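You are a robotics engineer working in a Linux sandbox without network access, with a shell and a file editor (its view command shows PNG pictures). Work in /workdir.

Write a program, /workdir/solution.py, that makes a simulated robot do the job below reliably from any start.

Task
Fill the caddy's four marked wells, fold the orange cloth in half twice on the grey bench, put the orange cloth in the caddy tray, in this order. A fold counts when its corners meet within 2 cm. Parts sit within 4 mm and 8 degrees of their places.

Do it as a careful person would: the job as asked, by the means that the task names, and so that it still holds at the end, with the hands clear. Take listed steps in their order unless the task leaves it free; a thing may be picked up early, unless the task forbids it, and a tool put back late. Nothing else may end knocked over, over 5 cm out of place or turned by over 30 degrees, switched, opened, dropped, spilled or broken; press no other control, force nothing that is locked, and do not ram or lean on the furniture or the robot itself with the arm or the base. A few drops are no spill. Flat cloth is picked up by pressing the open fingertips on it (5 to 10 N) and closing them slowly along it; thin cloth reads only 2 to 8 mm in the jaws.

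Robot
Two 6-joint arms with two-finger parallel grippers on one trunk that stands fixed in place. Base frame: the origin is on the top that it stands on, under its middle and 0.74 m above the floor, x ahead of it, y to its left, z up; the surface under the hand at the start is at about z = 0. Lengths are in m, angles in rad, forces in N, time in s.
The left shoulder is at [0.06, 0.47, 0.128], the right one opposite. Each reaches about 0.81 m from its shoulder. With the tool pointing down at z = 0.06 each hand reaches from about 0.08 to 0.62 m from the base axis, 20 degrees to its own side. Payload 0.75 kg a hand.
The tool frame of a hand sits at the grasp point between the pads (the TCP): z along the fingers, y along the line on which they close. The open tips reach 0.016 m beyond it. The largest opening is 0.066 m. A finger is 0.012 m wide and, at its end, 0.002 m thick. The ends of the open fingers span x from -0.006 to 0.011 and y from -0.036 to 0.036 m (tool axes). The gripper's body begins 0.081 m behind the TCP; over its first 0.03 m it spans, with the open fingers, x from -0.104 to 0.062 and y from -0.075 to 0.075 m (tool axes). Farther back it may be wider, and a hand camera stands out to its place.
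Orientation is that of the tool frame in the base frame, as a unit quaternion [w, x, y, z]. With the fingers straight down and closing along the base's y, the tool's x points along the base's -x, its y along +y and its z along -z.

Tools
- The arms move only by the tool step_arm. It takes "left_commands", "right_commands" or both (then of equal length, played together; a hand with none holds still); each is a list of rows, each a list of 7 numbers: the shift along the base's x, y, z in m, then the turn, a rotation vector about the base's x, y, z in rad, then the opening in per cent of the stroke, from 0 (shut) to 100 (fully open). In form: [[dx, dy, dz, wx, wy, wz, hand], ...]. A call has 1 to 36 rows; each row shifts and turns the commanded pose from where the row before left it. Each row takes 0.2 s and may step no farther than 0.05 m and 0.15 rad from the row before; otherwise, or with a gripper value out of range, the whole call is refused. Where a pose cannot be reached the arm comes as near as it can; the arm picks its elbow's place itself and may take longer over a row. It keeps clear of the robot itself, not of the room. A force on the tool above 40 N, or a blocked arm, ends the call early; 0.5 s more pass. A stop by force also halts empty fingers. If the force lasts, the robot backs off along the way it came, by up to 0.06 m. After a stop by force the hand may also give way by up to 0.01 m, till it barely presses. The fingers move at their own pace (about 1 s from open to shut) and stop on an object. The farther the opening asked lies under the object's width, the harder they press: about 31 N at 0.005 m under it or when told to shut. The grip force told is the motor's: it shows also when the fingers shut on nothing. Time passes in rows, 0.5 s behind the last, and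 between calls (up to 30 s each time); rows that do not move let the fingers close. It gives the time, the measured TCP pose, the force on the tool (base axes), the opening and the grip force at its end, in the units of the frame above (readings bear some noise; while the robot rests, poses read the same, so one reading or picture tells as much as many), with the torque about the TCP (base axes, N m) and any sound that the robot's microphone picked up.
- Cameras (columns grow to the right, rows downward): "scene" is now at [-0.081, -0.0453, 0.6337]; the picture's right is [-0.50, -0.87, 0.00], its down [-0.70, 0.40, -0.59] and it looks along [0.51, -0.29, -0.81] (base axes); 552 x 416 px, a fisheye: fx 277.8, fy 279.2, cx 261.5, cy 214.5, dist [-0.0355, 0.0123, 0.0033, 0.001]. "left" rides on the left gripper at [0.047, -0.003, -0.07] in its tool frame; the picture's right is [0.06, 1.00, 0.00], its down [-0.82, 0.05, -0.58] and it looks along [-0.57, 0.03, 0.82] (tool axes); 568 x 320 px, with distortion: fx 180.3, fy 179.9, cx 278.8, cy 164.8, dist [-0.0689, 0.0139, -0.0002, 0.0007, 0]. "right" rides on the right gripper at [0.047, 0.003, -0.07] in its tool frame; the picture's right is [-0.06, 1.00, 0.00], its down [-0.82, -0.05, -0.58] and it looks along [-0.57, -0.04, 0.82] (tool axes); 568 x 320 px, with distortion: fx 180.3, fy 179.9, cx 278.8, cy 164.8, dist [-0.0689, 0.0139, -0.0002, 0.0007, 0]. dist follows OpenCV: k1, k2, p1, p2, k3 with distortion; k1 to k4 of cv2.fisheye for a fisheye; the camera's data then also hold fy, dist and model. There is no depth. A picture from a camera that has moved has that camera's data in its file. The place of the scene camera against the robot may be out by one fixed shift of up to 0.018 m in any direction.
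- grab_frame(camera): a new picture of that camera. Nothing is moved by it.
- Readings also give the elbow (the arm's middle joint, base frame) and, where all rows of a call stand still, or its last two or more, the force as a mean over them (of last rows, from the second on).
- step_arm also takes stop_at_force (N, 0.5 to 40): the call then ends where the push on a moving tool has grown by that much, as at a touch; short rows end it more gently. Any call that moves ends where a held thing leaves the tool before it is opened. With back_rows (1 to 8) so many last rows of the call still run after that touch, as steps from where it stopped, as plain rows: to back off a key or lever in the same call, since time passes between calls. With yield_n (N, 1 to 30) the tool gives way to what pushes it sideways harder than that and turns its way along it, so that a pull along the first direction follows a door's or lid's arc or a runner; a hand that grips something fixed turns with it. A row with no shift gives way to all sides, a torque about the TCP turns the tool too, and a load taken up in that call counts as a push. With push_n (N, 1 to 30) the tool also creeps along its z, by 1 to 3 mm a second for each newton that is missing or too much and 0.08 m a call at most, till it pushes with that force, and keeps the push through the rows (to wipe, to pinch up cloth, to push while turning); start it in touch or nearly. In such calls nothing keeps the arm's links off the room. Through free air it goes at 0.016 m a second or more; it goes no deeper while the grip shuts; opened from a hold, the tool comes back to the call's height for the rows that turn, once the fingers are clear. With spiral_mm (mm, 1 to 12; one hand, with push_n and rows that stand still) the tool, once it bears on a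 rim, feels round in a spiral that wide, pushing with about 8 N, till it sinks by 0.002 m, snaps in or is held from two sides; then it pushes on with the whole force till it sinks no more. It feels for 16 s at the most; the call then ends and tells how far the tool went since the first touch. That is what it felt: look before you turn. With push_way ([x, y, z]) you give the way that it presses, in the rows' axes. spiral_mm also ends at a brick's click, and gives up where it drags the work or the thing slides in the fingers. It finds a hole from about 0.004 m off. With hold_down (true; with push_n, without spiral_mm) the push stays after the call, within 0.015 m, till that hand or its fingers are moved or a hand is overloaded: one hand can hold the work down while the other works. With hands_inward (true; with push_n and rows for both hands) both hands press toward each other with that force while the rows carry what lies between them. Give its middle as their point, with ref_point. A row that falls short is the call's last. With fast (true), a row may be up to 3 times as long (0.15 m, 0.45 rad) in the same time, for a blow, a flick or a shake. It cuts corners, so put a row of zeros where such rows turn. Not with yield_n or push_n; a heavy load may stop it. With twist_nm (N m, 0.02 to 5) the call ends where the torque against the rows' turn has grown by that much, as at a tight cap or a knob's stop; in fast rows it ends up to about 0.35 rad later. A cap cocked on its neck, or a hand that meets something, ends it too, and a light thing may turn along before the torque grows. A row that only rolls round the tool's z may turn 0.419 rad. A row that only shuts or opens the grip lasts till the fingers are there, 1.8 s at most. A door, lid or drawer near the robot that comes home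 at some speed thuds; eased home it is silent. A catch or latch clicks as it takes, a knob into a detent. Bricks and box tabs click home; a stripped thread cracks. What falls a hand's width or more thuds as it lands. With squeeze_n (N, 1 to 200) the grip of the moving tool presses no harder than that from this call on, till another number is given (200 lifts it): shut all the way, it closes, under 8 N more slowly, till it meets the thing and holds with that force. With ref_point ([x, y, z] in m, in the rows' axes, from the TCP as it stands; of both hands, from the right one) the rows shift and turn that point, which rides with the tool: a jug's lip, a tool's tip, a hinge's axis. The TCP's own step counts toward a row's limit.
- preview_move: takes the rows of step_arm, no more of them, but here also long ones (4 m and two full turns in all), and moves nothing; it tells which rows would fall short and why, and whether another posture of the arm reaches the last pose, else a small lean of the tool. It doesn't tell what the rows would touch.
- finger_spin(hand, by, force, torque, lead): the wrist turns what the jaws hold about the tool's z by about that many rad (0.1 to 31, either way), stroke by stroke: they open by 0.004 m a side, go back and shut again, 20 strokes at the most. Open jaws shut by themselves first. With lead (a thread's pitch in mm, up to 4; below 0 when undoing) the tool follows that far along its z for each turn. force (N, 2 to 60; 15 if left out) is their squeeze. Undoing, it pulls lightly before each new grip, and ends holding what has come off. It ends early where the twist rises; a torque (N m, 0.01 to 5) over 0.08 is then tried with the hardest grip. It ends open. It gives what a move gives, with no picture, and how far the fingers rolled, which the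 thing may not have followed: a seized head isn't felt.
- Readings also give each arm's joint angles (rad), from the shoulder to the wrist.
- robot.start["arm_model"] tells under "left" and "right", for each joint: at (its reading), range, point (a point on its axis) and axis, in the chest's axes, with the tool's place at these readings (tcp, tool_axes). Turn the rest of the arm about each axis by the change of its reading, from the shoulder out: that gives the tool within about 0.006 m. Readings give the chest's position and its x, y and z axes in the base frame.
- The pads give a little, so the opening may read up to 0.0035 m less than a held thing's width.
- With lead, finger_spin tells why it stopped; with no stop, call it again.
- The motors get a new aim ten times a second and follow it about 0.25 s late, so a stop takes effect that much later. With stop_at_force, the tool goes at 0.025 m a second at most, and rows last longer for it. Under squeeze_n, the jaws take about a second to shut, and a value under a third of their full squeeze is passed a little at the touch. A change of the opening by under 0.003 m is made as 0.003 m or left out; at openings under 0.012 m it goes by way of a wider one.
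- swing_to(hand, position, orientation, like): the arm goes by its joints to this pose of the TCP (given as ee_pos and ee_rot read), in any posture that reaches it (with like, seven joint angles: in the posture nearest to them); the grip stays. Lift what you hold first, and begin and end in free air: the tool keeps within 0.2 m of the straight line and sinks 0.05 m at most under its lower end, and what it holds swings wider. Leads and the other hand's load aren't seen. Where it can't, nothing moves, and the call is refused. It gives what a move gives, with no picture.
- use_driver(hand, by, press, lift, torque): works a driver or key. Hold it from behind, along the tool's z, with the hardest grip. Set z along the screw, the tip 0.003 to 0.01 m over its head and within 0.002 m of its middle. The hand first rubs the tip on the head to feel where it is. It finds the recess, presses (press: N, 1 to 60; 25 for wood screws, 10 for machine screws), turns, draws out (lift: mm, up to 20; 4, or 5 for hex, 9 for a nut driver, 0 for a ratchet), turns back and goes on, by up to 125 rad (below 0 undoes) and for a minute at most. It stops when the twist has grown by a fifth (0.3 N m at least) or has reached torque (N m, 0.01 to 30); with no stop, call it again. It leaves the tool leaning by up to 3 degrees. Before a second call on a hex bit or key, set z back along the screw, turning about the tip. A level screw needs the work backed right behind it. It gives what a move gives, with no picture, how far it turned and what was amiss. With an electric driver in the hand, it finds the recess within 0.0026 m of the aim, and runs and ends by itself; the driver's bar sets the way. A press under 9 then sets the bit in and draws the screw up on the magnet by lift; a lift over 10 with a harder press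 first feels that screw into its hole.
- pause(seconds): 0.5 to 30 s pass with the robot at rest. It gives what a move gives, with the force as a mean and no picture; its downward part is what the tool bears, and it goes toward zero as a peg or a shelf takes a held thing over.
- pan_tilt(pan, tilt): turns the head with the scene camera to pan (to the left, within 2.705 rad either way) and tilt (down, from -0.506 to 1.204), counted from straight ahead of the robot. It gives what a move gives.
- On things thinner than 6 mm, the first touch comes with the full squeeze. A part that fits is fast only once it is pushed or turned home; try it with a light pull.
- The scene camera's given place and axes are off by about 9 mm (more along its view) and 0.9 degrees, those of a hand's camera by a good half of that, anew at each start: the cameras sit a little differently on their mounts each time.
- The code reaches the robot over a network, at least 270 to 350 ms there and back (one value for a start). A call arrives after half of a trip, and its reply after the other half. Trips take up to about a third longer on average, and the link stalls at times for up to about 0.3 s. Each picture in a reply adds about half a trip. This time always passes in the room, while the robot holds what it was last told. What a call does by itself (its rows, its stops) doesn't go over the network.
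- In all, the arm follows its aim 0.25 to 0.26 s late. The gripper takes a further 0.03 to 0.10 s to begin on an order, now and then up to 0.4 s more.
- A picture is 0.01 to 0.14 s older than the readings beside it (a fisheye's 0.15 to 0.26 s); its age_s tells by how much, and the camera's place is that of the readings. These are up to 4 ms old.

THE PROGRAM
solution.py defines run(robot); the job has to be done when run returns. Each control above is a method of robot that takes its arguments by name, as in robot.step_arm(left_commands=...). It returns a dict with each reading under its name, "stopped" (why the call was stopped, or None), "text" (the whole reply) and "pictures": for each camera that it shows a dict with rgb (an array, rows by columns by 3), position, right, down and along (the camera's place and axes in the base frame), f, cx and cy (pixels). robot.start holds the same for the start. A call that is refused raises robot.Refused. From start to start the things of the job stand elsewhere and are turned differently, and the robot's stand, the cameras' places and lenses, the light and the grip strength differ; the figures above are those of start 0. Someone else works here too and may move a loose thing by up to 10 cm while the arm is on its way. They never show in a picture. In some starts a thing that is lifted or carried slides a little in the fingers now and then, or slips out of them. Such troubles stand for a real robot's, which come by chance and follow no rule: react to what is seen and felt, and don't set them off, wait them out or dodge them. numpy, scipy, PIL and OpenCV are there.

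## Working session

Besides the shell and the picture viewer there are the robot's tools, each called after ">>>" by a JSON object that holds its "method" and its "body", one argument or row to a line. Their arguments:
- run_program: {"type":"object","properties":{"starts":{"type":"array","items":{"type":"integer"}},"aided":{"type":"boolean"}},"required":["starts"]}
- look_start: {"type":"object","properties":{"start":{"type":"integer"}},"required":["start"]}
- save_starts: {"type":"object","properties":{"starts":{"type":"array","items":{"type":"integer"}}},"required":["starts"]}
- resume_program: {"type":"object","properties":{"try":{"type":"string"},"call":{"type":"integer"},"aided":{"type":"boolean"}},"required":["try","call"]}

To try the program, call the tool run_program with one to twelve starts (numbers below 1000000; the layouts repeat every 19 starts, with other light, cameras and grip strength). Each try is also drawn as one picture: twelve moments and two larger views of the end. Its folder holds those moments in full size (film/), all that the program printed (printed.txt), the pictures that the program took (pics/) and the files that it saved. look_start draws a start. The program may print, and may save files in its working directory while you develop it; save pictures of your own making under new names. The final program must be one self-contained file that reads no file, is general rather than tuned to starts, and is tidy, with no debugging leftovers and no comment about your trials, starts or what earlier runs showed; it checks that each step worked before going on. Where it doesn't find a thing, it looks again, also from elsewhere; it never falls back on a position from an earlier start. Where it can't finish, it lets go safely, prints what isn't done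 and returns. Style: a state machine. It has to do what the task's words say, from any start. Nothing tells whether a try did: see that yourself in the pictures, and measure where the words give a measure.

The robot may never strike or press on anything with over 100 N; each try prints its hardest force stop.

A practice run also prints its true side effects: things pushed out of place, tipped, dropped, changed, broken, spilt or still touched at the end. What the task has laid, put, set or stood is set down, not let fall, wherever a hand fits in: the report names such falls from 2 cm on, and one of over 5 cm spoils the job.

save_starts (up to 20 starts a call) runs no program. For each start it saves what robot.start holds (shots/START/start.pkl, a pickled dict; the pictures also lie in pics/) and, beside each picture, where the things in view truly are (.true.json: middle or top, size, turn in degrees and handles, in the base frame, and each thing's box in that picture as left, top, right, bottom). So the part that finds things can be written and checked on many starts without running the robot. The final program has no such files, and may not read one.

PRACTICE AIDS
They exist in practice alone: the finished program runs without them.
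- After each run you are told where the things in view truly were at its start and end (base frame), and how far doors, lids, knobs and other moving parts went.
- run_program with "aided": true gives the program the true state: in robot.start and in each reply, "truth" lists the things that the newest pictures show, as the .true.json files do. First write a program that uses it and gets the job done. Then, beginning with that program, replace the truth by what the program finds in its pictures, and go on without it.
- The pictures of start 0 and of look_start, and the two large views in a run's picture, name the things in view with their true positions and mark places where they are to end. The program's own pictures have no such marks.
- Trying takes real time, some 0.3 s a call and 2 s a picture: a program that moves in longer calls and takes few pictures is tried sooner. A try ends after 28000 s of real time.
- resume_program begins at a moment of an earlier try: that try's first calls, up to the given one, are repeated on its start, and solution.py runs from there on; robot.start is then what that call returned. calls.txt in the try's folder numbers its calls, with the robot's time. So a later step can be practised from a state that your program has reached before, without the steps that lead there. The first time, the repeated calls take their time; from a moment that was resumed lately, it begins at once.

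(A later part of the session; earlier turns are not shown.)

```bash
cd /workdir; cat dev/p5_cloth.py dev/p9_fold.py
```

```text
# ---------------------------------------------------------------- the cloth

SIDE = 0.275                # length of the cloth's edges
INSET = 0.018               # a corner is pinched this far in along its diagonal
JAWS = 0.06                 # opening at which a pinch begins

Corner = namedtuple("Corner", "score tip inward")
Edge = namedtuple("Edge", "flaw left right span out")       # its corners as one sees them from outside
Pinch = namedtuple("Pinch", "cost corner axes")


def fit_line(points):
    """The middle of the points, their direction from the first to the last, and how far they stray from it."""
    middle = points.mean(0)
    _, spread, axes = np.linalg.svd(points - middle, full_matrices=False)
    return middle, axes[0] * np.sign(axes[0] @ (points[-1] - points[0])), spread[1] / np.sqrt(len(points))


def crossing(a, along_a, b, along_b):
    return a + along_a * np.cross(b - a, along_b)[2] / (np.cross(along_a, along_b)[2] + 1e-12)


class Outline:
    """The cloth's outline on the bench as one picture shows it, counter-clockwise in even steps."""

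    STEP = 0.002

    def __init__(self, view, middle, half, cell):
        self.plan = plan = Plan(middle, half, cell, 0.002)
        orange = np.uint8(plan.lay(view, view.mask("orange", 1.2) & view.free) > 0.5)
        contours = cv2.findContours(orange, cv2.RETR_EXTERNAL, cv2.CHAIN_APPROX_NONE)[0]
        contour = max(contours, key=cv2.contourArea, default=np.zeros((1, 1, 2), np.int32))
        self.area = cv2.contourArea(contour) * cell ** 2
        if self.area < 3e-4:
            raise Setback("the cloth is not in sight")
        points = gaussian_filter1d(plan.place(contour[::-1, 0]), 1.0, axis=0, mode="wrap")
        length = np.r_[0, np.cumsum(np.linalg.norm(np.diff(points, axis=0), axis=1))]
        steps = np.arange(0, length[-1], self.STEP)
        self.points = np.c_[np.interp(steps, length, points[:, 0]), np.interp(steps, length, points[:, 1]), 0 * steps]
        clear = cv2.erode(np.uint8(view.free), np.ones((7, 7), np.uint8), borderValue=0)
        self.seen = view.holds(clear, view.project(self.points))
        self.seen &= np.abs(self.points - middle)[:, :2].max(1) < half - 3 * cell
        self.middle = level(plan.place(np.argwhere(plan.fill(self.points))[:, ::-1].mean(0)))
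        self.view = view  #D

    def arm(self, index, side, length):
        """The outline that leads off a point to one side, as far as it is seen."""
        indices = (index + side * np.arange(2, int(length / self.STEP))) % len(self.points)
        return self.points[indices[np.cumprod(self.seen[indices]) > 0]]

    def corners(self, length=0.045):
        """The outline's tips, in its order; the score is near 1 for a sharp right angle between straight edges."""
        ahead, behind = (unit(np.roll(self.points, shift, axis=0) - self.points) for shift in (-7, 7))
        bend = np.arctan2(np.cross(-behind, ahead)[:, 2], (-behind * ahead).sum(1))
        corners = []
        for index in np.flatnonzero((bend > 0.6) & (bend == maximum_filter1d(bend, 13, mode="wrap")) & self.seen):
            arms = [self.arm(index, side, length) for side in (1, -1)]
            if min(map(len, arms)) < 6:
                continue
            (a, along_a, stray_a), (b, along_b, stray_b) = map(fit_line, arms)
            tip, angle = crossing(a, along_a, b, along_b), np.arccos(np.clip(along_a @ along_b, -1, 1))
            blunt = np.linalg.norm(tip - self.points[index])
            flaws = np.array([(angle - 1.53) / 0.3, stray_a / 0.002, stray_b / 0.002, blunt / 0.007])
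            tip = tip if blunt < 0.006 else self.points[index]
            corners.append(Corner(1 / (1 + flaws @ flaws), tip, unit(along_a + along_b)))
        return corners

    def edge(self, left, right):
        """The outline from one corner to another; the flaw is near 0 for a straight edge between square corners."""
        start, end = (np.linalg.norm(self.points - corner.tip, axis=1).argmin() for corner in (left, right))
        points = np.roll(self.points, -start, axis=0)[:(end - start) % len(self.points) + 1]
        along = unit(right.tip - left.tip)
        out = np.cross(along, UP)
        bow = np.abs((points - left.tip) @ out).max()
        slants = np.arccos(np.clip([along @ left.inward, -along @ right.inward], -1, 1))
        flaw = (bow / 0.015) ** 2 + (((slants - 0.75) / 0.25) ** 2).sum() + 0.3 * (1 / left.score + 1 / right.score - 2)
        return Edge(flaw, left, right, np.linalg.norm(right.tip - left.tip), out)

    def hems(self):
        """The edges that may be a whole side of the cloth."""
        edges = [self.edge(*pair) for pair in permutations(self.corners(), 2)]
        return [edge._replace(flaw=edge.flaw + ((edge.span - SIDE) / 0.015) ** 2) for edge in edges]

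    def sides(self):
        """The edges of the largest figure with four of the corners, or none."""
        figures = combinations(self.corners(), 4)
        best = max(figures, key=lambda c: np.cross(c[2].tip - c[0].tip, c[3].tip - c[1].tip)[2], default=())
        return [self.edge(*pair) for pair in zip(best, best[1:] + best[:1])]


def pinch_at(corner, axes):
    """The TCP that has the fingertips on the bench at a corner."""
    return corner.tip + INSET * corner.inward - axes @ TIP


def room_cost(hand, tcp, axes, obstacles):
    """Lower for more room round the open hand and a more natural posture; infinite where it cannot be done."""
    if not (reachable(hand, tcp, axes, 0.58) and reachable(hand, tcp + 0.03 * UP, axes)):
        return np.inf
    near = np.vstack([obstacles[np.linalg.norm(obstacles[:, :2] - tcp[:2], axis=1) < 0.22], POLE])
    room = clearance(tcp + hand_points(STROKE) @ axes.T, near)
    return 0.3 * spin_of(hand, (tcp, axes)) ** 2 + max(0.0, 0.02 - room) ** 2 / 1e-4 if room > 0.003 else np.inf


def pinches(hand, corner, obstacles):
    """The ways to pinch a corner, cheapest first; both fingertips always meet the bench together."""
    options = []
    for flip, skew, lean in product((0.0, np.pi), (0.0, 0.3, -0.3, 0.6, -0.6), (0.0, 0.2, -0.2, 0.4, -0.4, 0.55, 0.7)):
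        axes = tool_axes(bearing(corner.inward) + flip + skew, lean)
        cost = 30 * skew ** 4 + 2 * lean ** 2 + room_cost(hand, pinch_at(corner, axes), axes, obstacles)
        if np.isfinite(cost):
            options.append(Pinch(cost, corner, axes))
    return sorted(options, key=first)


def pinch_pair(edge, obstacles, goal=None):
    """Pinches for both hands at an edge's corners, in postures that also suit those of a goal edge; or None."""
    options = {}
    for hand, corner, target in zip(HANDS, (edge.left, edge.right), (goal.right, goal.left) if goal else (None, None)):
        options[hand] = [plan._replace(cost=plan.cost + room_cost(hand, pinch_at(target, plan.axes), plan.axes, obstacles))
                         if goal else plan for plan in pinches(hand, corner, obstacles)]
    for pair in sorted(product(*options.values()), key=lambda pair: pair[0].cost + pair[1].cost):
        if pair[0].cost + pair[1].cost < 10 and apart(*((pinch_at(plan.corner, plan.axes), plan.axes) for plan in pair)):
            return dict(zip(HANDS, pair))
    return None
# ---------------------------------------------------------------- the cloth's part of the job

NEAR, FAR = 0.16, 0.62      # the ends of the lane along which the cloth is worked
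ARC = ((0.21, 0.084), (0.5, 0.119), (0.7, 0.094), (0.86, 0.052), (1.0, 0.016))     # a fold: share of the way, height
LAY = ((0.54, 0.285), (0.42, 0.235), (0.23, 0.07), (0.175, 0.035), (0.17, 0.028))  # laying down: x, z
CLOTH_TRIES = 14


class Job(Wells):

    def __init__(self, robot):
        super().__init__(robot)
        self.tilts = {hand: [] for hand in HANDS}
        self.drift = np.zeros(3)        # where the hands find the cloth against where the scene camera has it
        self.lane = None
        self.outline = self.edge = self.far = self.plans = None
        self.creases = []               # for each fold made, the way that its crease faces
        self.before = None              # the sides of the cloth before the last fold, until that is checked

    # ------------------------------------------------------------ shared steps

    def see_cloth(self):
        """Parks the hands and takes the cloth's outline from the scene camera."""
        self.park()
        self.arms.head(0.25, 1.05)
        view = self.arms.look("scene")
        view.free = ~np.any([part.cover(view, pose, 0.01) for part, pose in self.parts.items()], 0)
        view.origin = view.origin + self.drift
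        self.outline = Outline(view, np.array([0.36, 0.12, 0.0]), 0.36, 0.002)
        show(self.outline, self.outline.corners(), name="s")  #D

    def find_lane(self):
        """The y of the strip of bench that has most room once the cloth is taken off it."""
        border = np.float32(self.outline.points[:, :2])
        self.clutter = self.clutter[[cv2.pointPolygonTest(border, (x, y), True) < -0.035 for x, y, _, _ in self.clutter]]
        obstacles = self.obstacles()
        beside = obstacles[(obstacles[:, 0] > 0.12) & (obstacles[:, 0] < 0.56)]
        ys = np.arange(0.0, 0.17, 0.005)
        room = (np.abs(beside[:, 1] - ys[:, None]) - beside[:, 2]).min(1)
        log("lane", ys[room.argmax()], room.max())  #D
        return ys[room.argmax()]

    def see_corner(self, hand, corner, reach):
        """The corner as a hand's camera shows it, within reach of where it was expected."""
        outline = Outline(self.arms.look(hand), corner.tip, 0.11, 0.001)
        found = [c for c in outline.corners(0.035)
                 if np.linalg.norm(c.tip - corner.tip) < reach and c.inward @ corner.inward > 0.7]
        show(outline, found, [corner.tip], "h")  #D
        if not found:
            raise Setback("the cloth's corner is not where it was")
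        return max(found, key=lambda c: c.score - np.linalg.norm(c.tip - corner.tip) / reach)

    def sight(self, plans):
        """Looks at each hand's corner from two heights. How the corner seems to shift tells how the hand truly leans."""
        arms, paths, sighted = self.arms, {}, {}
        for hand, plan in plans.items():
            arms.opening[hand] = STROKE
            goal = (pinch_at(plan.corner, plan.axes) + 0.1 * plan.axes[:, 2] / plan.axes[2, 2], plan.axes)
            poses = route(hand, arms.pose[hand], goal, hand_points(STROKE), self.obstacles())
            paths[hand] = poses + poses[-1:] * (4 - len(poses))
        arms.move(paths, 0.045)
        far = {hand: (self.see_corner(hand, plan.corner, 0.05), arms.pose[hand][0][2]) for hand, plan in plans.items()}
        axes = {hand: turn(np.cross(plan.corner.inward, far[hand][0].inward) * (len(self.creases) == 0)) @ plan.axes
                for hand, plan in plans.items()}
        arms.move({hand: [(pinch_at(far[hand][0], axes[hand]) + 0.025 * UP, axes[hand])] for hand in plans}, 0.025, 1.0)
        for hand, (before, height) in far.items():
            corner = self.see_corner(hand, before, 0.02)
            slope = (before.tip - corner.tip) / (height - arms.pose[hand][0][2])
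            across = axes[hand][:, 1] @ turn(outward(hand, corner.tip) * UP)
            if min(before.score, corner.score) > 0.4 and np.linalg.norm(slope) < 0.15:
                self.tilts[hand].append((across, slope @ axes[hand][:, 1]))
            tilt = self.tilt(hand, corner.tip, axes[hand])
            log("corner", hand, round(before.score, 2), round(corner.score, 2), corner.tip, "off", (1000 * (corner.tip - plans[hand].corner.tip)).round(), "vis %.1f used %.1f" % (np.degrees(slope @ axes[hand][:, 1]), np.degrees(tilt @ axes[hand][:, 1])), "true", near_truth(corner.tip))  #D
            corner = corner._replace(tip=corner.tip - 0.025 * tilt)
            sighted[hand] = Pinch(plans[hand].cost, corner, turn(np.cross(tilt, UP)) @ axes[hand])
        self.drift += 0.5 * np.mean([sighted[hand].corner.tip - plans[hand].corner.tip for hand in plans], 0)
        return sighted

    def tilt(self, hand, point, axes):
        """How a hand truly leans along the line of its jaws, from its sightings; later ones count more."""
        rows = np.array([np.r_[across[:2], slope] for across, slope in self.tilts[hand]]).reshape(-1, 3)
        rows = np.vstack([rows * 0.7 ** np.arange(len(rows))[::-1, None], 0.15 * np.eye(2, 3)])
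        across = axes[:, 1] @ turn(outward(hand, point) * UP)
        return np.linalg.lstsq(rows[:, :2], rows[:, 2], rcond=None)[0] @ across[:2] * axes[:, 1]

    def pinch(self, plans):
        """Sweeps a sighted corner up between the fingertips of each of the hands, and lifts it."""
        arms = self.arms
        goals = {hand: pinch_at(plan.corner, plan.axes) + 0.007 * UP for hand, plan in plans.items()}
        arms.opening.update({hand: JAWS for hand in plans})
        arms.move({hand: [(goals[hand], plans[hand].axes)] for hand in plans}, 0.01, 1.0)
        arms.settle(goals, np.zeros(3), np.array([0.003, 0.003, 0.006]))
        arms.touch(plans, 7)
        for hand in plans: log("touch", hand, (1000 * (arms.pose[hand][0] - pinch_at(*plans[hand][1:]))).round(1))  #D
        for ramp in ((*np.linspace(JAWS, 0.012, 8)[1:], 0.0), (0.0,), (0.0,)):
            try:
                arms.press({hand: ramp for hand in plans}, 7)
                break
            except Setback:
                pass
        arms.shift({hand: 0.04 * UP + 0.01 * plan.corner.inward for hand, plan in plans.items()}, 0.015)
        for hand in plans: log("PINCH", hand, arms.gap(hand), arms.squeeze(hand), round(plans[hand].cost, 1), near_truth(arms.point(hand, TIP)))  #D
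        self.check_hold(plans)

    def check_hold(self, hands):
        if not all(self.arms.gap(hand) > 0.0006 and self.arms.squeeze(hand) > 2.5 for hand in hands):
            raise Setback("the cloth is not in the fingers")

    def let_go(self, hands):
        self.arms.grip({hand: 0.035 for hand in hands}, 3)
        self.arms.shift({hand: 0.08 * UP for hand in hands}, 0.03)

    def slide(self, hand, poses, force):
        """Presses the fingertips on the cloth at the first pose and draws it along through the others."""
        arms = self.arms
        arms.move({hand: [(poses[0][0] + 0.009 * UP, poses[0][1])]}, 0.02, 1.0)
        arms.touch([hand], force)
        height = arms.aim[hand][0][2]
        arms.move({hand: [(level(point, height), axes) for point, axes in poses[1:]]}, 0.015, 0.0,
                  push_n=force, push_way=[0, 0, -1])
        arms.aim[hand] = arms.pose[hand]
        arms.shift({hand: 0.08 * UP}, 0.03)

    # ------------------------------------------------------------ deciding what the cloth needs

    def survey_cloth(self):
        self.tries["cloth"] += 1
        self.see_cloth()
        if self.lane is None:
            self.lane = self.find_lane()
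        log("AREA", round(self.outline.area / SIDE ** 2, 2), len(self.creases), [(round(s.flaw, 1), round(1000 * s.span)) for s in self.outline.sides()], [(round(e.flaw, 1), round(np.degrees(bearing(e.out)))) for e in sorted(self.outline.hems(), key=first)[:2]]); T("survey")  #D
        if self.tries["cloth"] > CLOTH_TRIES:
            return None
        if self.before:
            return self.check_fold
        return (self.judge_open, self.judge_strip, self.judge_square)[len(self.creases)]

    def judge_open(self):
        """A flat cloth is folded, one that shows a whole side is spread by it, and any other is dragged open."""
        sides = self.outline.sides()
        if sides and all(side.flaw + ((side.span - SIDE) / 0.02) ** 2 < 3 for side in sides):
            return self.face(min(sides, key=lambda side: side.out[0]), self.fold_cloth)
        hems = [edge for edge in self.outline.hems() if edge.flaw < 3.5]
        if hems:
            return self.face(min(hems, key=lambda edge: edge.flaw + edge.out[0]), self.spread_cloth)
        return self.drag_cloth

    def judge_strip(self):
        """The strip is folded from the end that, facing the robot, has the first crease on the right."""
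        sides = self.outline.sides()
        if not sides:
            return None
        return self.face(max(sides, key=lambda side: side.out @ np.cross(self.creases[0], UP)), self.fold_cloth)

    def judge_square(self):
        corner = min(self.outline.corners(), key=lambda c: (c.tip - self.outline.middle) @ -sum(self.creases))
        options = pinches("right", corner, self.obstacles())
        if not options:
            return None
        self.plans = {"right": options[0]}
        return self.carry_cloth

    def face(self, edge, state):
        """Goes on to a state if both hands can take the edge; if not, the edge is first turned to the robot."""
        self.edge = edge
        self.far = min(self.outline.sides(), key=lambda side: side.out @ edge.out) if state == self.fold_cloth else None
        self.plans = pinch_pair(edge, self.obstacles(), self.far) if edge.out[0] < -0.8 else None
        if self.plans: log("PAIR", [(round(p.cost, 1), round(np.degrees(bearing(np.cross(p.axes[:, 1], UP)))), round(np.degrees(np.arccos(-p.axes[2, 2])))) for p in self.plans.values()])  #D
        return state if self.plans else self.turn_cloth

    def check_fold(self):
        before, self.before = self.before, None
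        return self.survey_cloth

    # ------------------------------------------------------------ working the cloth

    def drag_cloth(self):
        """Drags a corner along the bench to an end of the lane, which draws the cloth open."""
        arms, hand, middle, options = self.arms, "left", self.outline.middle, []
        for corner, x in product(self.outline.corners(), (NEAR - 0.03, FAR)):
            goal = np.array([x, self.lane, 0.0])
            gain = np.linalg.norm(goal - middle) - np.linalg.norm(corner.tip - middle)
            out = unit(corner.tip - middle) @ unit(goal - middle)
            options.append((2 * (1 - out) ** 2 - 5 * corner.score - 50 * gain, corner, goal))
        _, corner, goal = min(options, key=first)
        log("DRAG", corner, goal)  #D
        plan = Pinch(0.0, corner, tool_axes(outward(hand, corner.tip)))
        try:
            plan = self.sight({hand: plan})[hand]
        except Setback:
            pass
        spot = pinch_at(plan.corner, plan.axes)
        arms.opening[hand] = 0.004
        arms.move({hand: [(spot + 0.05 * UP, plan.axes)]}, 0.02, 1.0, rest=4)
        self.slide(hand, [(spot, plan.axes), (goal, plan.axes)], 5)
        return self.survey_cloth

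    def turn_cloth(self):
        """Presses the open fingers on an edge and leads it round to the robot, as one leads a trailer."""
        edge, obstacles, options = self.edge, self.obstacles(), []
        angle = wrap(np.pi - bearing(edge.out))
        outs = np.array([turn(share * angle * UP) @ edge.out for share in np.linspace(0, 1, 7)])
        axle = (edge.left.tip + edge.right.tip) / 2 - 0.225 * edge.out
        trip = np.array([NEAR + 0.225, self.lane, 0.0]) - axle
        pulls = np.r_[0, np.cumsum(np.maximum(0.2, outs[1:] @ unit(trip)) ** 2)]
        spots = axle + trip * pulls[:, None] / pulls[-1] + 0.19 * outs
        for hand, flip, lean in product(HANDS, (0.0, np.pi), (0.0, 0.3, -0.3, 0.55, -0.55)):
            poses = []
            for spot, out in zip(spots, outs):
                axes = tool_axes(bearing(out) + flip, lean)
                axes = turn(np.cross(self.tilt(hand, spot, axes), UP)) @ axes
                poses.append((spot - axes @ TIP, axes))
            spins = np.array([spin_of(hand, pose) for pose in poses])
            costs = [min(room_cost(hand, *pose, obstacles), 20) for pose in poses]
            options.append((max(costs) + np.mean(costs) + 2 * lean ** 2 + 50 * (np.abs(np.diff(spins)).max() > 3), hand, poses))
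        cost, hand, poses = min(options, key=first)
        log("TURN", round(np.degrees(angle)), hand, round(cost, 1), spots[0], trip)  #D
        self.arms.opening[hand] = STROKE
        self.travel(hand, (poses[0][0] + 0.06 * UP, poses[0][1]))
        self.slide(hand, poses, 8)
        self.creases = [turn(angle * UP) @ crease for crease in self.creases]
        return self.survey_cloth

    def spread_cloth(self):
        """Hangs the cloth from two corners and lays it down toward the robot."""
        arms = self.arms
        self.pinch(self.sight(self.plans))

        def through(stations):
            half = SIDE / 2 - INSET / np.sqrt(2) - 0.003
            return {hand: [(np.array([x, self.lane + side * half, z]), tool_axes(-side * np.pi / 4)) for x, z in stations]
                    for hand, side in zip(HANDS, (1, -1))}

        start = np.mean([arms.pose[hand][0][0] for hand in HANDS])
        arms.move(through([(start + 0.08, 0.2), (LAY[0][0], 0.33), (LAY[0][0], 0.31)]), 0.035, rest=8)
        T("hang")  #D
        arms.move(through(LAY), 0.02)
        T("laid")  #D
        self.let_go(HANDS)
        return self.survey_cloth

    def fold_cloth(self):
        """Takes the near corners in an arc onto the far ones."""
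        arms, paths, ends = self.arms, {}, {}
        goals = self.sight({hand: self.plans[hand]._replace(corner=corner, axes=self.vary(hand, self.plans[hand].axes))
                            for hand, corner in zip(HANDS, (self.far.right, self.far.left))})
        arms.shift({hand: 0.03 * UP for hand in HANDS})
        plans = self.sight(self.plans)
        T("before")  #D
        self.pinch(plans)
        self.before = self.outline.sides()
        self.creases.append(self.edge.out)
        for hand in HANDS:
            start, ends[hand] = (plan.corner.tip + INSET * plan.corner.inward for plan in (plans[hand], goals[hand]))
            twist = turn_between(plans[hand].axes, goals[hand].axes)
            stations = [(start + share * (ends[hand] - start) + height * UP, turn(share * twist) @ plans[hand].axes)
                        for share, height in ARC]
            paths[hand] = [(point - axes @ TIP, axes) for point, axes in stations]
        arms.move(paths, 0.015, 1.0)
        arms.settle({hand: ends[hand] + 0.01 * UP for hand in HANDS}, TIP, np.array([0.003, 0.003, 0.004]))
        T("down"); log("  tips", [arms.point(h, TIP) for h in HANDS], [arms.gap(h) for h in HANDS])  #D
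        for h in HANDS: snap(arms.look(h), "w")  #D
        self.let_go(HANDS)
        for h in HANDS: snap(arms.look(h), "w")  #D
        T("FOLD%d" % len(self.creases))  #D
        return self.survey_cloth

    def vary(self, hand, axes):
        return axes

    def carry_cloth(self):
        """Draws the folded cloth by its closed corner over the tray's wall and along the tray's diagonal."""
        arms, hand, obstacles = self.arms, "right", self.obstacles()
        plans = self.sight(self.plans)
        self.pinch(plans)
        tray, tip = level(self.caddy.at(Caddy.TRAY)), level(arms.point(hand, TIP))
        pull = max((unit(level(self.caddy.axes @ [side, 1, 0])) for side in (1, -1)), key=lambda v: v @ (tray - tip))
        end, yaw = tray + (SIDE * np.sqrt(2) / 4 - INSET) * pull, bearing(-pull)
        cost, axes = min(((room_cost(hand, end + 0.012 * UP - axes @ TIP, axes, obstacles) + abs(axes[2, 0]), axes)
                          for axes in (tool_axes(yaw, lean) for lean in np.arange(-0.6, 0.41, 0.1))), key=first)
        entry = tray - 0.12 * pull
        ahead = turn(wrap(bearing(tip - entry) - bearing(plans[hand].corner.inward)) * UP) @ plans[hand].axes
        log("CARRY", tray, pull, cost, np.degrees(np.arcsin(axes[2, 0])))  #D
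        stations = [(entry + self.high * UP, ahead), (tray - 0.03 * pull + self.high * UP, axes), (end - 0.02 * pull + 0.035 * UP, axes), (end + 0.018 * UP, axes)]
        for point, axes in stations:
            arms.move({hand: [(point - axes @ TIP, axes)]}, 0.012, 1.0)
            snap(arms.look("scene"), "v"); snap(arms.look(hand), "w"); T("carry")  #D
        self.let_go([hand])
        snap(arms.look(hand), "w")  #D
        self.park(); self.arms.head(-0.3, 1.05); snap(arms.look("scene"), "v"); T("END")  #D
        return None

    high = 0.045

    def free_cloth(self):
        self.let_go(HANDS)
        return self.survey_cloth

    def run(self, state=None):
        state = state or self.survey
        while state and self.tries["setback"] < 6:
            log("== STATE", state.__name__, self.arms.reply["t"], self.move and self.move.part.name)  #D
            try:
                state = state()
            except Setback as setback:
                log("SETBACK", setback)  #D
                self.tries["setback"] += 1
                state = self.free_cloth if self.tries["cloth"] else self.recover


def run(robot):
    robot = Spy(robot)  #D
    Job(robot).run()
```

```bash
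cd /workdir; cat dev/x_cr.py dev/p7_dbg.py dev/x_res.py
```

```text
def own(): return np.array(truth()["own_corners"])
class X(Job):
    def trial(self):
        arms = self.arms; arms.head(0.25, 1.05); arms.look("scene")
        c = own(); mid = level(c.mean(0))
        i = min(range(4), key=lambda i: (c[i] + c[(i + 1) % 4])[0]); j = (i + 1) % 4
        near = dict(zip(HANDS, sorted((i, j), key=lambda k: -c[k][1]))); far = {h: (near[other_hand(h)] + 2) % 4 for h in HANDS}
        s = unit(level(c[near["left"]] - c[near["right"]])); f = np.cross(s, UP); F = bearing(f)
        sign = dict(left=1, right=-1)
        plans = self.sight({h: Pinch(0, Corner(1, level(c[near[h]]), unit(f - sign[h] * s)), tool_axes(F - sign[h] * np.pi / 2, 0.15)) for h in HANDS})
        spots = {h: plans[h].corner.tip + level(c[far[h]] - c[near[h]]) / 2 - sign[h] * V["lat"] * s for h in HANDS}
        goals = {h: spots[h] - plans[h].axes @ TIP + 0.009 * UP for h in HANDS}
        arms.opening.update({h: V["jaws"] for h in HANDS})
        arms.move({h: [(goals[h] + 0.025 * UP, plans[h].axes), (goals[h], plans[h].axes)] for h in HANDS}, 0.02, 1.0)
        arms.settle(goals, np.zeros(3), np.array([0.002, 0.002, 0.006]))
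        arms.touch(HANDS, V["force"]); [snap(arms.look(h), "w") for h in HANDS]; c = own()
        for h in HANDS: log("R touch", h, np.round(1000 * (arms.point(h, TIP) - spots[h]) @ np.array([f, s, UP]).T))
        for ramp in ((*np.linspace(V["jaws"], 0.012, 8)[1:], 0.0), (0.0,), (0.0,)):
            try: arms.press({h: ramp for h in HANDS}, V["force"]); break
            except Setback: pass
        [snap(arms.look(h), "w") for h in HANDS]; d = own()
        for h in HANDS: log("R closed", h, "near in", round(1000 * (d - c)[near[h]] @ f), "far in", -round(1000 * (d - c)[far[h]] @ f), arms.gap(h), arms.squeeze(h), np.round(1000 * (arms.point(h, TIP) - spots[h]) @ np.array([f, s, UP]).T))
        def rep(tag):
            d = own(); m = (arms.point("left", TIP) + arms.point("right", TIP)) / 2
            log("R", tag, "tipz", round(1000 * m[2]), *[f"{h} near {np.round(1000 * np.array([(d[near[h]] - m) @ f, sign[h] * (d[near[h]] - m) @ s, d[near[h]][2]])).astype(int)} far {np.round(1000 * np.array([(d[far[h]] - m) @ f, sign[h] * (d[far[h]] - m) @ s, d[far[h]][2]])).astype(int)}" for h in HANDS], truth()["top_z"])
        def go(stations, step, **k):
            paths = {h: [] for h in HANDS}
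            for x, z, roll in stations:
                for h in HANDS:
                    axes = turn(-roll * s) @ turn(sign[h] * V["steer"] * UP) @ plans[h].axes
                    paths[h].append((spots[h] + x * f + z * UP - axes @ TIP, axes))
            arms.move(paths, step, **k)
        arms.shift({h: 0.04 * UP for h in HANDS}, 0.015); rep("lifted")
        go([(0.02, 0.1, 0), (0.08, 0.15, 0)], 0.02, trust=1.0, rest=3); rep("hang"); [snap(arms.look(h), "w") for h in HANDS]
        H = 0.137 - V["jaws"] / 2 + 0.003
        go([(0.08, H + 0.005, 0), (0.01, H - 0.012, 0)], 0.015, trust=1.0); rep("brush")
        go([(-0.04, 0.7 * H, 0.3 * V["roll"]), (-0.09, 0.035, V["roll"]), (-0.115, 0.012, V["roll"])], 0.015, trust=1.0); rep("down"); [snap(arms.look(h), "w") for h in HANDS]
        arms.grip({h: 0.025 for h in HANDS}, 3); rep("open")
        arms.shift({h: 0.025 * UP - 0.03 * f for h in HANDS}, 0.015); arms.shift({h: 0.06 * UP + 0.06 * f for h in HANDS}, 0.03); rep("FREE"); T("free")
        for h in HANDS: snap(arms.look(h), "w")
def run(robot):
    X(Spy(robot)).trial()
import time, pickle  #D
np.set_printoptions(precision=4, suppress=True, linewidth=220)  #D
DBG = dict(n=0, file=None, truth=None, count=0)  #D
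def log(*a):  #D
    DBG["file"] = DBG["file"] or open("log.txt", "w")  #D
    print(f"#{DBG['n']}", *a, file=DBG["file"], flush=True)  #D
def draw(view, pixels, save=False, colour=(0, 255, 255), k=2):  #D
    if not hasattr(view, "im"): view.im = cv2.resize(np.uint8(np.clip(view.rgb * 170, 0, 255))[..., ::-1].copy(), None, fx=k, fy=k, interpolation=cv2.INTER_CUBIC)  #D
    for p in np.clip(pixels, -999, 999): cv2.circle(view.im, (int((p[0] + .5) * k), int((p[1] + .5) * k)), 1, colour, -1)  #D
    cv2.imwrite(f"d{DBG['n']:04d}.jpg", view.im)  #D
def keep(name, image): cv2.imwrite(f"{name}{DBG['n']:04d}.jpg", image)  #D
class Spy:  #D
    def __init__(s, robot): s.r, s.start, s.Refused, s.f = robot, robot.start, robot.Refused, open("data.pkl", "wb"); DBG["truth"] = robot.start.get("truth"); s.fix()  #D
    def fix(s):  #D
        if "left" not in (s.start.get("pictures") or {}) or "right" not in s.start["pictures"] or "left_ee_pos" not in s.start:  #D
            s.start = dict(s.pause(seconds=0.5)); s.start["pictures"] = {h: s.grab_frame(camera=h)["pictures"][h] for h in HANDS}  #D
    def __getattr__(s, name):  #D
        def call(**k):  #D
            r = getattr(s.r, name)(**k); DBG["n"] += 1  #D
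            if r.get("truth"): DBG["truth"] = r["truth"]  #D
            q = {a: v for a, v in r.items() if a != "pictures"}; q["pictures"] = {c: {a: v for a, v in p.items() if a != "rgb"} for c, p in (r.get("pictures") or {}).items()}  #D
            pickle.dump(dict(n=DBG["n"], name=name, k=k, r=q), s.f); s.f.flush()  #D
            return r  #D
        return call  #D
def truth(name="orange cloth"): return next((t for t in DBG["truth"] or [] if t["name"] == name), None)  #D
def show(outline, corners=(), marks=(), name="c"):  #D
    plan = outline.plan; k = 420 / plan.size; im = cv2.resize(np.uint8(np.clip(plan.lay(outline.view, outline.view.rgb) * 170, 0, 255))[..., ::-1].transpose(1, 0, 2)[::-1, ::-1].copy(), None, fx=k, fy=k, interpolation=cv2.INTER_CUBIC)  #D
    px = lambda p: tuple(int(v) for v in (plan.size - 0.5 - plan.cells(p)[::-1]) * k)  #D
    for i, c in enumerate(corners):  #D
        cv2.line(im, px(c.tip), px(c.tip - 0.015 * c.inward), (255, 0, 0), 1); cv2.putText(im, f"{c.score:.2f}"[1:], px(c.tip - 0.02 * c.inward), 0, 0.4, (255, 0, 0), 1)  #D
    for m in marks: cv2.circle(im, px(m), 4, (0, 0, 255), 1)  #D
    t = truth()  #D
    if t:  #D
        for i, c in enumerate(t["own_corners"]): cv2.putText(im, str(i), tuple(np.add(px(np.array(c)), (-4, 4))), 0, 0.4, (0, 110, 0), 1)  #D
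        log("TRUTH", t["lies_open"], np.array(t["own_corners"]).ravel())  #D
    keep(name, im)  #D
def snap(view, name): keep(name, cv2.cvtColor(np.uint8(np.clip(view.rgb * 170, 0, 255)), cv2.COLOR_RGB2BGR))  #D
def T(tag):  #D
    t = truth()  #D
    if t:  #D
        c = np.array(t["own_corners"]); d = np.linalg.norm(c[:, None] - c, axis=2) * 1000  #D
        log("T", tag, t["lies_open"], t["top_z"], " ".join(str(np.round(1000 * p).astype(int)) for p in c), "meet", sorted(int(d[i, j]) for i in range(4) for j in range(i) if d[i, j] < 70))  #D
def near_truth(p):  #D
    t = truth()  #D
    if t:  #D
        c = np.array(t["own_corners"]) - p; i = np.linalg.norm(c, axis=1).argmin(); return int(i), np.round(1000 * c[i]).astype(int)  #D
class X(Job):
    def begin(self):
        view = self.overview(); self.seated = set(PARTS); self.place_caddy(self.caddy); self.map_clutter(view)
        return self.survey_cloth
def run(robot):
    x = X(Spy(robot)); x.tries["setback"] = 4; x.tries["cloth"] = 8; x.run(x.begin)
```

```bash
cd /workdir; cat dev/p8_job.py
```

```text
# ---------------------------------------------------------------- the job

PARK = {"left": (np.array([0.22, 0.5, 0.25]), tool_axes(0.0)), "right": (np.array([0.25, -0.47, 0.25]), tool_axes(0.0))}
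LOOKOUTS = (("right", (0.28, -0.2, 0.3)), ("left", (0.28, 0.15, 0.3)), ("right", (0.45, -0.2, 0.26)),
            ("left", (0.45, 0.15, 0.26)))
SLIDES = [(slid, turned) for turned in (0.0, 0.2, -0.2, 0.45, -0.45)        # how a part may have moved in the fingers
          for slid in (0.0, 0.007, 0.014, 0.021, 0.028, 0.035, 0.042, -0.007)]
PART_TRIES = 12


class Wells:
    """A state machine: each state does one step, checks it and returns the state that follows."""

    def __init__(self, robot):
        self.arms = Arms(robot)
        self.caddy = None
        self.caddy_seen = None          # the caddy as the scene camera has it
        self.caddy_error = None         # the caddy as the right hand has it, in the axes of caddy_seen
        self.parts = {}                 # where each part was last seen
        self.seated = set()
        self.misses = []                # (part, place) where a closer look did not find it
        self.tries = Counter()
        self.move = None                # the move under way
        self.held = None                # pose of the held part in tool axes
        self.clutter = np.zeros((0, 4))

    # ------------------------------------------------------------ shared steps

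    def obstacles(self, but=None):
        rows = [POLE, self.clutter] + [footprint(part, pose) for part, pose in self.parts.items() if part is not but]
        if self.caddy is not None:
            corners = self.caddy.outline(margin=-0.004)
            for a, b in zip(corners, np.roll(corners, 1, axis=0)):
                rows += [[[*spot[:2], 0.004, Caddy.TOP]] for spot in np.linspace(a, b, 12)]
        return np.vstack(rows)

    def travel(self, hand, goal, load=None, but=None, step=0.045):
        """Takes a hand, with the points of its load (tool axes), to a pose over whatever stands between."""
        points = hand_points(self.arms.opening[hand])
        points = points if load is None else np.vstack([points, load])
        self.arms.move({hand: route(hand, self.arms.pose[hand], goal, points, self.obstacles(but))}, step)

    def park(self):
        arms, paths = self.arms, {}
        for hand in HANDS:
            tcp, axes = arms.pose[hand]
            if np.linalg.norm(tcp - PARK[hand][0]) > 0.04:
                start = (level(tcp, max(tcp[2], 0.2)), axes)
                poses = route(hand, start, PARK[hand], hand_points(STROKE), self.obstacles())
                paths[hand] = [start] + poses + poses[-1:] * (4 - len(poses))
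        if paths:
            arms.move(paths, 0.048)

    def overview(self):
        """Parks the hands and takes a scene picture, in which the caddy is found anew."""
        self.park()
        for pan in (0.0, -0.45, 0.45):
            self.arms.head(pan, 1.0)
            view = self.arms.look("scene")
            if self.seated:
                middle, yaws, spread = self.caddy.origin, self.caddy.yaw + np.arange(-0.6, 0.61, 0.15), 0.16
            else:
                middle, yaws, spread = np.array([0.38, -0.1, 0.0]), np.arange(0, 6.28, 0.17), 0.33
            score, caddy = Caddy.search(view, middle, yaws, spread)
            log("overview caddy", score)  #D
            if score > 0.3:
                self.caddy_seen = Caddy.search(view, caddy.origin, caddy.yaw + np.arange(-0.15, 0.16, 0.02), 0.02)[1]
                self.place_caddy(self.caddy_seen)
                return view
        raise Setback("the caddy is not in sight")

    def place_caddy(self, caddy):
        self.caddy = caddy
        self.parts.update({part: caddy.seat(part) for part in self.seated})

    def map_clutter(self, view):
        """Notes where the bench is not bare, leaving out the caddy and the parts."""
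        plan = Plan((0.36, 0.0), 0.62, 0.004)
        known = np.any([view.mask("teal", 0.5)] + [part.cover(view, pose, 0.008) for part, pose in self.parts.items()], 0)
        busy = plan.lay(view, ((view.sat > 0.14) | (view.val < 0.55)) & ~known) > 0.5
        busy &= plan.fill(self.caddy.outline(margin=0.03)) == 0
        busy &= (plan.points[..., 0] > 0.08) & (plan.points[..., 0] < WALL_X - 0.03)
        spots, counts = np.unique(np.round(plan.points[busy][:, :2] / 0.02), axis=0, return_counts=True)
        spots = 0.02 * spots[counts > 2]
        soft = view.holds(view.mask("orange"), view.project(np.c_[spots, np.zeros(len(spots))]))
        self.clutter = np.c_[spots, np.full(len(spots), 0.01), np.where(soft, 0.03, 0.042)]

    # ------------------------------------------------------------ filling the wells

    def locate(self, view, part):
        """Looks for a part anywhere in a picture but in its well, standing or lying; gives the fit and its pose."""
        def doubt(spot):
            failed = sum(other is part and np.linalg.norm(level(spot - place)) < 0.08 for other, place in self.misses)
            return 0.15 * failed + (0.3 if abs(spot[1]) > 0.42 else 0) + (1 if abs(spot[1]) > 0.7 else 0)

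        free = view.free
        view.free = free & ~np.any([other.cover(view, self.caddy.seat(other), 0.006) for other in self.seated] + [~free], 0)
        score, pose = part.search(view, doubt)
        if score < 0.6 or self.tries[part]:
            fallen = part.search(view, doubt, lying=True)
            log("lying", fallen)  #D
            score, pose = max((score, pose), (fallen[0] - 0.05, fallen[1]), key=first)
        view.free = free
        log("locate", part.name, score, pose)  #D
        return score, pose

    def in_well(self, view, part):
        """How well the picture fits the part standing in its well."""
        free, view.free = view.free, view.free & ~view.mask("teal", 0.5)
        score, _ = part.slide(view, self.caddy.seat(part), 0.007, 0.001)
        view.free = free
        log("in_well", part.name, score)  #D
        return score

    def survey(self):
        """Finds the caddy and the parts. One that was seated may be hidden; it counts unless it is seen elsewhere."""
        view = self.overview()
        self.parts = {}
        for part in PARTS:
            inside = self.in_well(view, part)
            score, pose = self.locate(view, part) if inside < 0.4 else (0.0, None)
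            if score > (0.65 if part in self.seated else 0.35) and (
                    inside < 0.15 or np.linalg.norm(pose.foot - self.caddy.seat(part).foot) > 0.02):
                self.seated.discard(part)
                self.parts[part] = pose
            elif inside > 0.15:
                self.seated.add(part)
        self.place_caddy(self.caddy)
        self.map_clutter(view)
        if len(self.seated) == len(PARTS):
            return self.survey_cloth
        return self.choose_part if len(self.parts) == len(PARTS) else self.search_bench

    def search_bench(self):
        """Looks through the hand cameras for the parts that the scene camera does not show."""
        for hand, point in LOOKOUTS:
            missing = [part for part in PARTS if part not in self.parts]
            if missing:
                self.arms.opening[hand] = STROKE
                self.travel(hand, (np.array(point), tool_axes(outward(hand, np.array(point)), 0.1)))
                view = self.arms.look(hand)
                for part in missing:
                    score, pose = self.locate(view, part)
                    if score > 0.3:
                        self.parts[part] = pose
                self.park()
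        return self.choose_part

    def plan_for(self, part):
        """Straight into the well if that is comfortable, else first to a better place or back onto its foot."""
        pose, obstacles = self.parts[part], self.obstacles(part)
        if pose.axis[2] < 0.7:
            spots = free_spots(obstacles, self.caddy, level(pose.foot), 4)
            move = plan_move(part, pose, [Pose(spot, UP) for spot in spots], HANDS, (0.95, 1.05, 1.15), obstacles)
            turned = [Pose(spot + part.radius * UP - part.grip * axis, axis) for spot in spots[:2] for axis in ring(10)]
            if not np.isfinite(move.cost):
                turned = [goal for goal in turned if any(
                    best_grasp(hand, part, goal, 1.0, obstacles)[0] < 5 for hand in HANDS)]
                move = plan_move(part, pose, turned, HANDS, (1.57, 1.3, 1.85, 1.05, 2.1), obstacles)
            return move
        move = plan_move(part, pose, [self.caddy.seat(part)], ["right"], (0.2, 0.1, 0.0, 0.3, 0.4, 0.5, 0.6), obstacles)
        if move.cost > 6:
            spots = free_spots(obstacles, self.caddy, np.array([0.25, -0.1, 0.0]), 3)
            goals = [Pose(spot, UP) for spot in spots if np.linalg.norm(spot - pose.foot) > 0.06]
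            relay = plan_move(part, pose, goals, HANDS, (0.2, 0.0, 0.4, 0.6, 0.8), obstacles)
            move = min(move, relay._replace(cost=relay.cost + 6 + 3 * self.tries[part]), key=first)
        return move

    def choose_part(self):
        """Takes the far wells first, so that the hand camera has the empty ones under it."""
        waiting = [part for part in self.parts if part not in self.seated and self.tries[part] < PART_TRIES]
        for part in sorted(waiting, key=lambda part: -np.linalg.norm(self.caddy.seat(part).foot - SHOULDER["right"])):
            self.move = self.plan_for(part)
            log("plan", part.name, self.move.cost, self.move.hand, self.move.goal)  #D
            if np.isfinite(self.move.cost):
                self.tries[part] += 1
                return self.approach_part
        return None

    def see_part(self, view, part, tracking):
        """Finds a loose part in a hand camera's picture, where it was last seen or near there."""
        def upright(pose):
            return np.r_[pose.axis[:2] / 0.05, pose.foot[2] / 0.012]

        def fallen(pose):
            return np.r_[pose.axis[2] / 0.1, (pose.foot[2] - part.radius) / 0.012]

        last = self.parts[part]
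        best = part.fit(view, last, upright if last.axis[2] > 0.7 else fallen) if tracking else (0.0, None)
        for lying in (False, True):
            if best[0] < 0.5:
                score, pose = part.search(view, lambda spot: int(np.linalg.norm(level(spot - last.foot)) > 0.18), lying)
                if score > 0.35:
                    best = max(best, part.fit(view, pose, fallen if lying else upright), key=first)
        log("see_part", part.name, best)  #D
        if best[1]: draw(view, part.edges(view, best[1])[1])  #D
        return best[1] if best[0] > 0.4 else None

    def approach_part(self):
        """Looks at the part from above and from close by, and plans anew if it is not as it was planned for."""
        _, part, hand, axes, _, _ = self.move
        arms = self.arms
        if np.linalg.norm(arms.pose[other_hand(hand)][0] - PARK[other_hand(hand)][0]) > 0.04:
            self.park()
        arms.opening[hand] = STROKE
        for close in (False, True):
            last = self.parts[part]
            tcp = grasp_at(part, last, axes)
            if close:
                arms.move({hand: [(level(tcp, arms.pose[hand][0][2]), axes), (tcp + 0.04 * UP, axes)]}, 0.025, 1.0)
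            else:
                self.travel(hand, (tcp + 0.095 * axes[:, 2] / axes[2, 2], axes))
            pose = self.see_part(arms.look(hand), part, close)
            if pose is None:
                self.misses.append((part, last.foot))
                return self.survey
            self.parts[part] = pose
            moved = np.linalg.norm(level(pose.foot - last.foot))
            if moved > (0.015 if close else 0.05) or pose.axis @ last.axis < 0.97:
                arms.shift({hand: 0.06 * close * UP})
                return self.choose_part
        return self.grip_part

    def grip_part(self):
        _, part, hand, axes, _, _ = self.move
        arms, pose = self.arms, self.parts[part]
        if pose.axis[2] < 0.7:
            axes = turn(np.cross(axes[:, 1], unit(axes[:, 1] - pose.axis * (axes[:, 1] @ pose.axis)))) @ axes
        tcp = grasp_at(part, pose, axes)
        arms.opening[hand] = min(STROKE, part.width + 0.02)
        arms.move({hand: [(level(tcp, arms.pose[hand][0][2]), axes), (tcp, axes)]}, 0.015, 1.0)
        arms.settle({hand: tcp}, np.zeros(3), np.array([0.002, 0.002, 0.003]))
        tcp, axes = arms.pose[hand]
        self.held = Pose((pose.foot - tcp) @ axes * [1, 0, 1], unit(pose.axis @ axes * [1, 0, 1]))
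        arms.grip({hand: part.width + 0.004})
        arms.grip({hand: 0.0})
        self.check_grip()
        return self.carry_part

    def check_grip(self):
        if self.arms.gap(self.move.hand) < 0.008:
            raise Setback(f"the {self.move.part.name} is not in the fingers")

    def see_held(self, view):
        """Measures how the part sits in the fingers, where it may have slid or turned; gives its pose."""
        self.check_grip()
        part, (tcp, axes) = self.move.part, self.arms.pose[self.move.hand]
        last = Pose(tcp + axes @ self.held.foot, axes @ self.held.axis)
        up = (tcp - last.foot) @ last.axis
        free, view.free = view.free, view.free & ~self.caddy.mouth(view, part)
        best = (part.agreement(view, last) + 0.06, last)
        for slid, turned in SLIDES:
            if best[0] < 0.4 or slid == turned == 0:
                axis = turn(turned * axes[:, 1]) @ last.axis
                guess = Pose(last.foot + up * last.axis - (up + slid) * axis, axis)

                def prior(pose):
                    off = pose.foot - guess.foot + (up + slid) * (pose.axis - axis)
                    return np.r_[off @ axes / [0.004, 0.0015, 0.008], (pose.axis - axis) @ axes / [0.06, 0.04, 0.06]]

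                share, pose = part.fit(view, guess, prior)
                best = max(best, (share - 2 * abs(slid) - 0.2 * abs(turned), pose), key=first)
        pose = best[1] if best[0] > 0.25 else last
        log("see_held", round(best[0], 2), (1000 * self.held.foot).round(1), "->", (1000 * (pose.foot - tcp) @ axes).round(1), np.degrees(pose.axis @ axes).round(1))  #D
        draw(view, part.edges(view, pose)[1])  #D
        self.held = Pose((pose.foot - tcp) @ axes, pose.axis @ axes)
        view.free = free & ~part.cover(view, pose)
        return pose

    def holding_at(self, foot, axis, axes):
        """The tool pose near these axes that puts the held part's foot and axis there."""
        axes = turn(np.cross(axes @ self.held.axis, axis)) @ axes
        return foot - axes @ self.held.foot, axes

    def load(self):
        """Points round both ends of the held part (tool axes)."""
        part, (foot, axis) = self.move.part, self.held
        return np.vstack([end + part.radius * ring(8) @ frame(axis).T for end in (foot, foot + part.height * axis)])

    def carry_part(self):
        """Lifts the part, finds the caddy through the hand's camera and takes the part over its well."""
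        _, part, hand, _, axes, goal = self.move
        arms = self.arms
        arms.shift({hand: 0.05 * UP}, 0.015)
        self.see_held(arms.look(hand))
        if np.linalg.norm(goal.foot - self.caddy.seat(part).foot) > 0.001:
            return self.stand_part
        seen, error = self.caddy_seen, self.caddy_error
        if error:
            self.place_caddy(Caddy(seen.at(error.origin), seen.axes @ error.axes))
        lean = np.arccos(-self.holding_at(goal.foot, UP, axes)[1][2, 2])
        if not error or self.tries[part] > 1:
            self.place_caddy(self.look_for_caddy(0.15, 0.04)[1][-1])
        self.see_caddy(*self.look_for_caddy(0.08, -0.01), 0.01)
        seat = self.caddy.seat(part)
        if np.linalg.norm(seat.foot - goal.foot) > 0.05:
            cost, axes = best_grasp(hand, part, seat, lean, self.obstacles(part))
            if not np.isfinite(cost):
                raise Setback("the well is out of reach")
        self.travel(hand, self.holding_at(seat.foot + 0.05 * seat.axis, seat.axis, axes), self.load(), part, 0.02)
        return self.align_part

    def look_for_caddy(self, height, back):
        """Takes the held part that high over its well and that far short of it; gives a picture and guesses."""
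        _, part, hand, _, axes, _ = self.move
        tcp, axes = self.holding_at(self.caddy.seat(part).foot + height * UP, UP, axes)
        axes = turn(max(np.arccos(-axes[2, 2]) - 0.22, 0.0) * axes[:, 1]) @ axes
        tcp = tcp + back * unit(level(axes[:, 0])) 
        while np.linalg.norm(tcp - WRIST_TO_TCP * axes[:, 2] - SHOULDER[hand]) > 0.58:
            tcp = tcp - 0.01 * way(outward(hand, tcp))
        self.travel(hand, (tcp, axes), self.load(), part, 0.03)
        view = self.arms.look(hand)
        self.see_held(view)
        score, found = Caddy.search(view, self.caddy.origin, self.caddy.yaw + np.arange(-0.6, 0.61, 0.05), 0.13)
        log("caddy search", score, found and found.origin - self.caddy.origin)  #D
        return view, [self.caddy] + [found] * (score > 0.04)

    def see_caddy(self, view, guesses, leeway):
        """Fits the caddy in a hand camera's picture, leaving out what the parts in its wells cover."""
        def fit(guess):
            view.free = ~np.any([~free] + [part.cover(view, guess.seat(part), 0.002) for part in self.seated], 0)
            return guess.fit(view, self.move.part.well, leeway)

        free = view.free
        count, caddy = max(map(fit, guesses), key=first)
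        if count < 45 and leeway > 0.003:
            shifted = [Caddy(guess.origin + shift, guess.axes) for guess in guesses
                       for shift in np.vstack([0.007 * ring(6), 0.015 * ring(10)])]
            count, caddy = max((count + 3, caddy), *map(fit, shifted), key=first)
        log("see_caddy", count, caddy.at(Caddy.WELLS[self.move.part.well]), np.degrees(caddy.axes[:2, 2]).round(1))  #D
        draw(view, view.project(caddy.at(caddy.edges(caddy.local(view.origin))[0])))  #D
        draw(view, caddy.match(view, 2)[1], colour=(0, 0, 255))  #D
        if count < 20 and leeway > 0.003:
            raise Setback("the wells cannot be made out")
        if count >= 10:
            self.place_caddy(caddy)

    def see_offset(self, leeway):
        """From one picture of both: the held part's foot and axis against the mouth of its well (caddy axes)."""
        view = self.arms.look(self.move.hand)
        pose = self.see_held(view)
        self.see_caddy(view, [self.caddy], leeway)
        miss, axis = self.caddy.local(pose.foot) - Caddy.WELLS[self.move.part.well], pose.axis @ self.caddy.axes
        log("OFFSET", (1000 * miss).round(1), np.degrees(axis[:2]).round(1))  #D
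        return miss, np.linalg.norm(axis[:2])

    def align_part(self):
        """Brings the foot just over the well, upright."""
        part, hand, arms = self.move.part, self.move.hand, self.arms
        for look in range(6):
            miss, lean = self.see_offset(0.002 if look else 0.006)
            if look and np.linalg.norm(miss[:2]) < 0.0008 + 0.0002 * look and 0.001 < miss[2] < 0.009 and lean < 0.06:
                break
            mouth, up = self.caddy.at(Caddy.WELLS[part.well]), self.caddy.axes[:, 2]
            if lean > 0.03 or np.linalg.norm(miss[:2]) > 0.008:
                arms.move({hand: [self.holding_at(mouth + 0.018 * up, up, arms.pose[hand][1])]}, 0.015, 1.0)
            arms.settle({hand: mouth + 0.005 * up}, self.held.foot, np.array([0.0006, 0.0006, 0.002]), run_up=True)
        return self.seat_part

    def seat_part(self):
        """Lowers the part into the well, every other time feeling for it, and lets go only when it is seen to be in."""
        part, hand, arms = self.move.part, self.move.hand, self.arms
        if self.tries[part] % 2:
            arms.shift({hand: -0.016 * UP}, 0.003)
        else:
            arms.press({hand: [0.0] * 3}, 6, spiral_mm=5)
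            log("SPIRAL", arms.reply["text"][:300])  #D
        miss, _ = self.see_offset(0.002)
        if miss[2] > -0.004 or np.linalg.norm(miss[:2]) > 0.005:
            arms.shift({hand: 0.04 * UP}, 0.01)
            self.tries[part] += 1
            if self.tries[part] >= PART_TRIES:
                raise Setback(f"the {part.name} does not go into its well")
            return self.align_part
        arms.shift({hand: -(Caddy.TOP - Caddy.FLOOR + miss[2] + 0.001) * UP}, 0.004)
        self.seated.add(part)
        self.parts[part] = self.caddy.seat(part)
        self.caddy_error = Caddy(self.caddy_seen.local(self.caddy.origin), self.caddy_seen.axes.T @ self.caddy.axes)
        return self.release_part

    def stand_part(self):
        """Sets the held part down on the bench."""
        _, part, hand, _, axes, goal = self.move
        self.travel(hand, self.holding_at(goal.foot + 0.035 * UP, goal.axis, axes), self.load(), part, 0.03)
        self.see_held(self.arms.look(hand))
        self.arms.move({hand: [self.holding_at(goal.foot + 0.012 * UP, goal.axis, axes)]}, 0.01, 1.0)
        self.arms.touch([hand], 3)
        self.parts[part] = goal
        return self.release_part

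    def release_part(self):
        hand, arms = self.move.hand, self.arms
        self.held = None
        arms.grip({hand: self.move.part.width + 0.014}, 3)
        arms.shift({hand: 0.09 * UP}, 0.02)
        return self.survey

    # ------------------------------------------------------------ setbacks

    def recover(self):
        """Puts back a part that is still held, frees the hands and starts from a new look."""
        arms = self.arms
        if self.held is not None:
            arms.grip({self.move.hand: 0.0})
        if self.held is not None and arms.gap(self.move.hand) > 0.008:
            if self.move.goal is self.parts[self.move.part]:
                return self.lower_part
            self.move = self.move._replace(place=self.move.pick, goal=self.parts[self.move.part])
            arms.shift({self.move.hand: 0.04 * UP}, 0.02)
            self.see_held(arms.look(self.move.hand))
            return self.stand_part
        self.held = None
        arms.grip({hand: max(arms.gap(hand), 0.045) for hand in HANDS})
        return self.survey

    def lower_part(self):
        """The last resort for a held part: straight down until it rests."""
        self.held = None
        self.arms.touch([self.move.hand], 3)
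        return self.release_part
```

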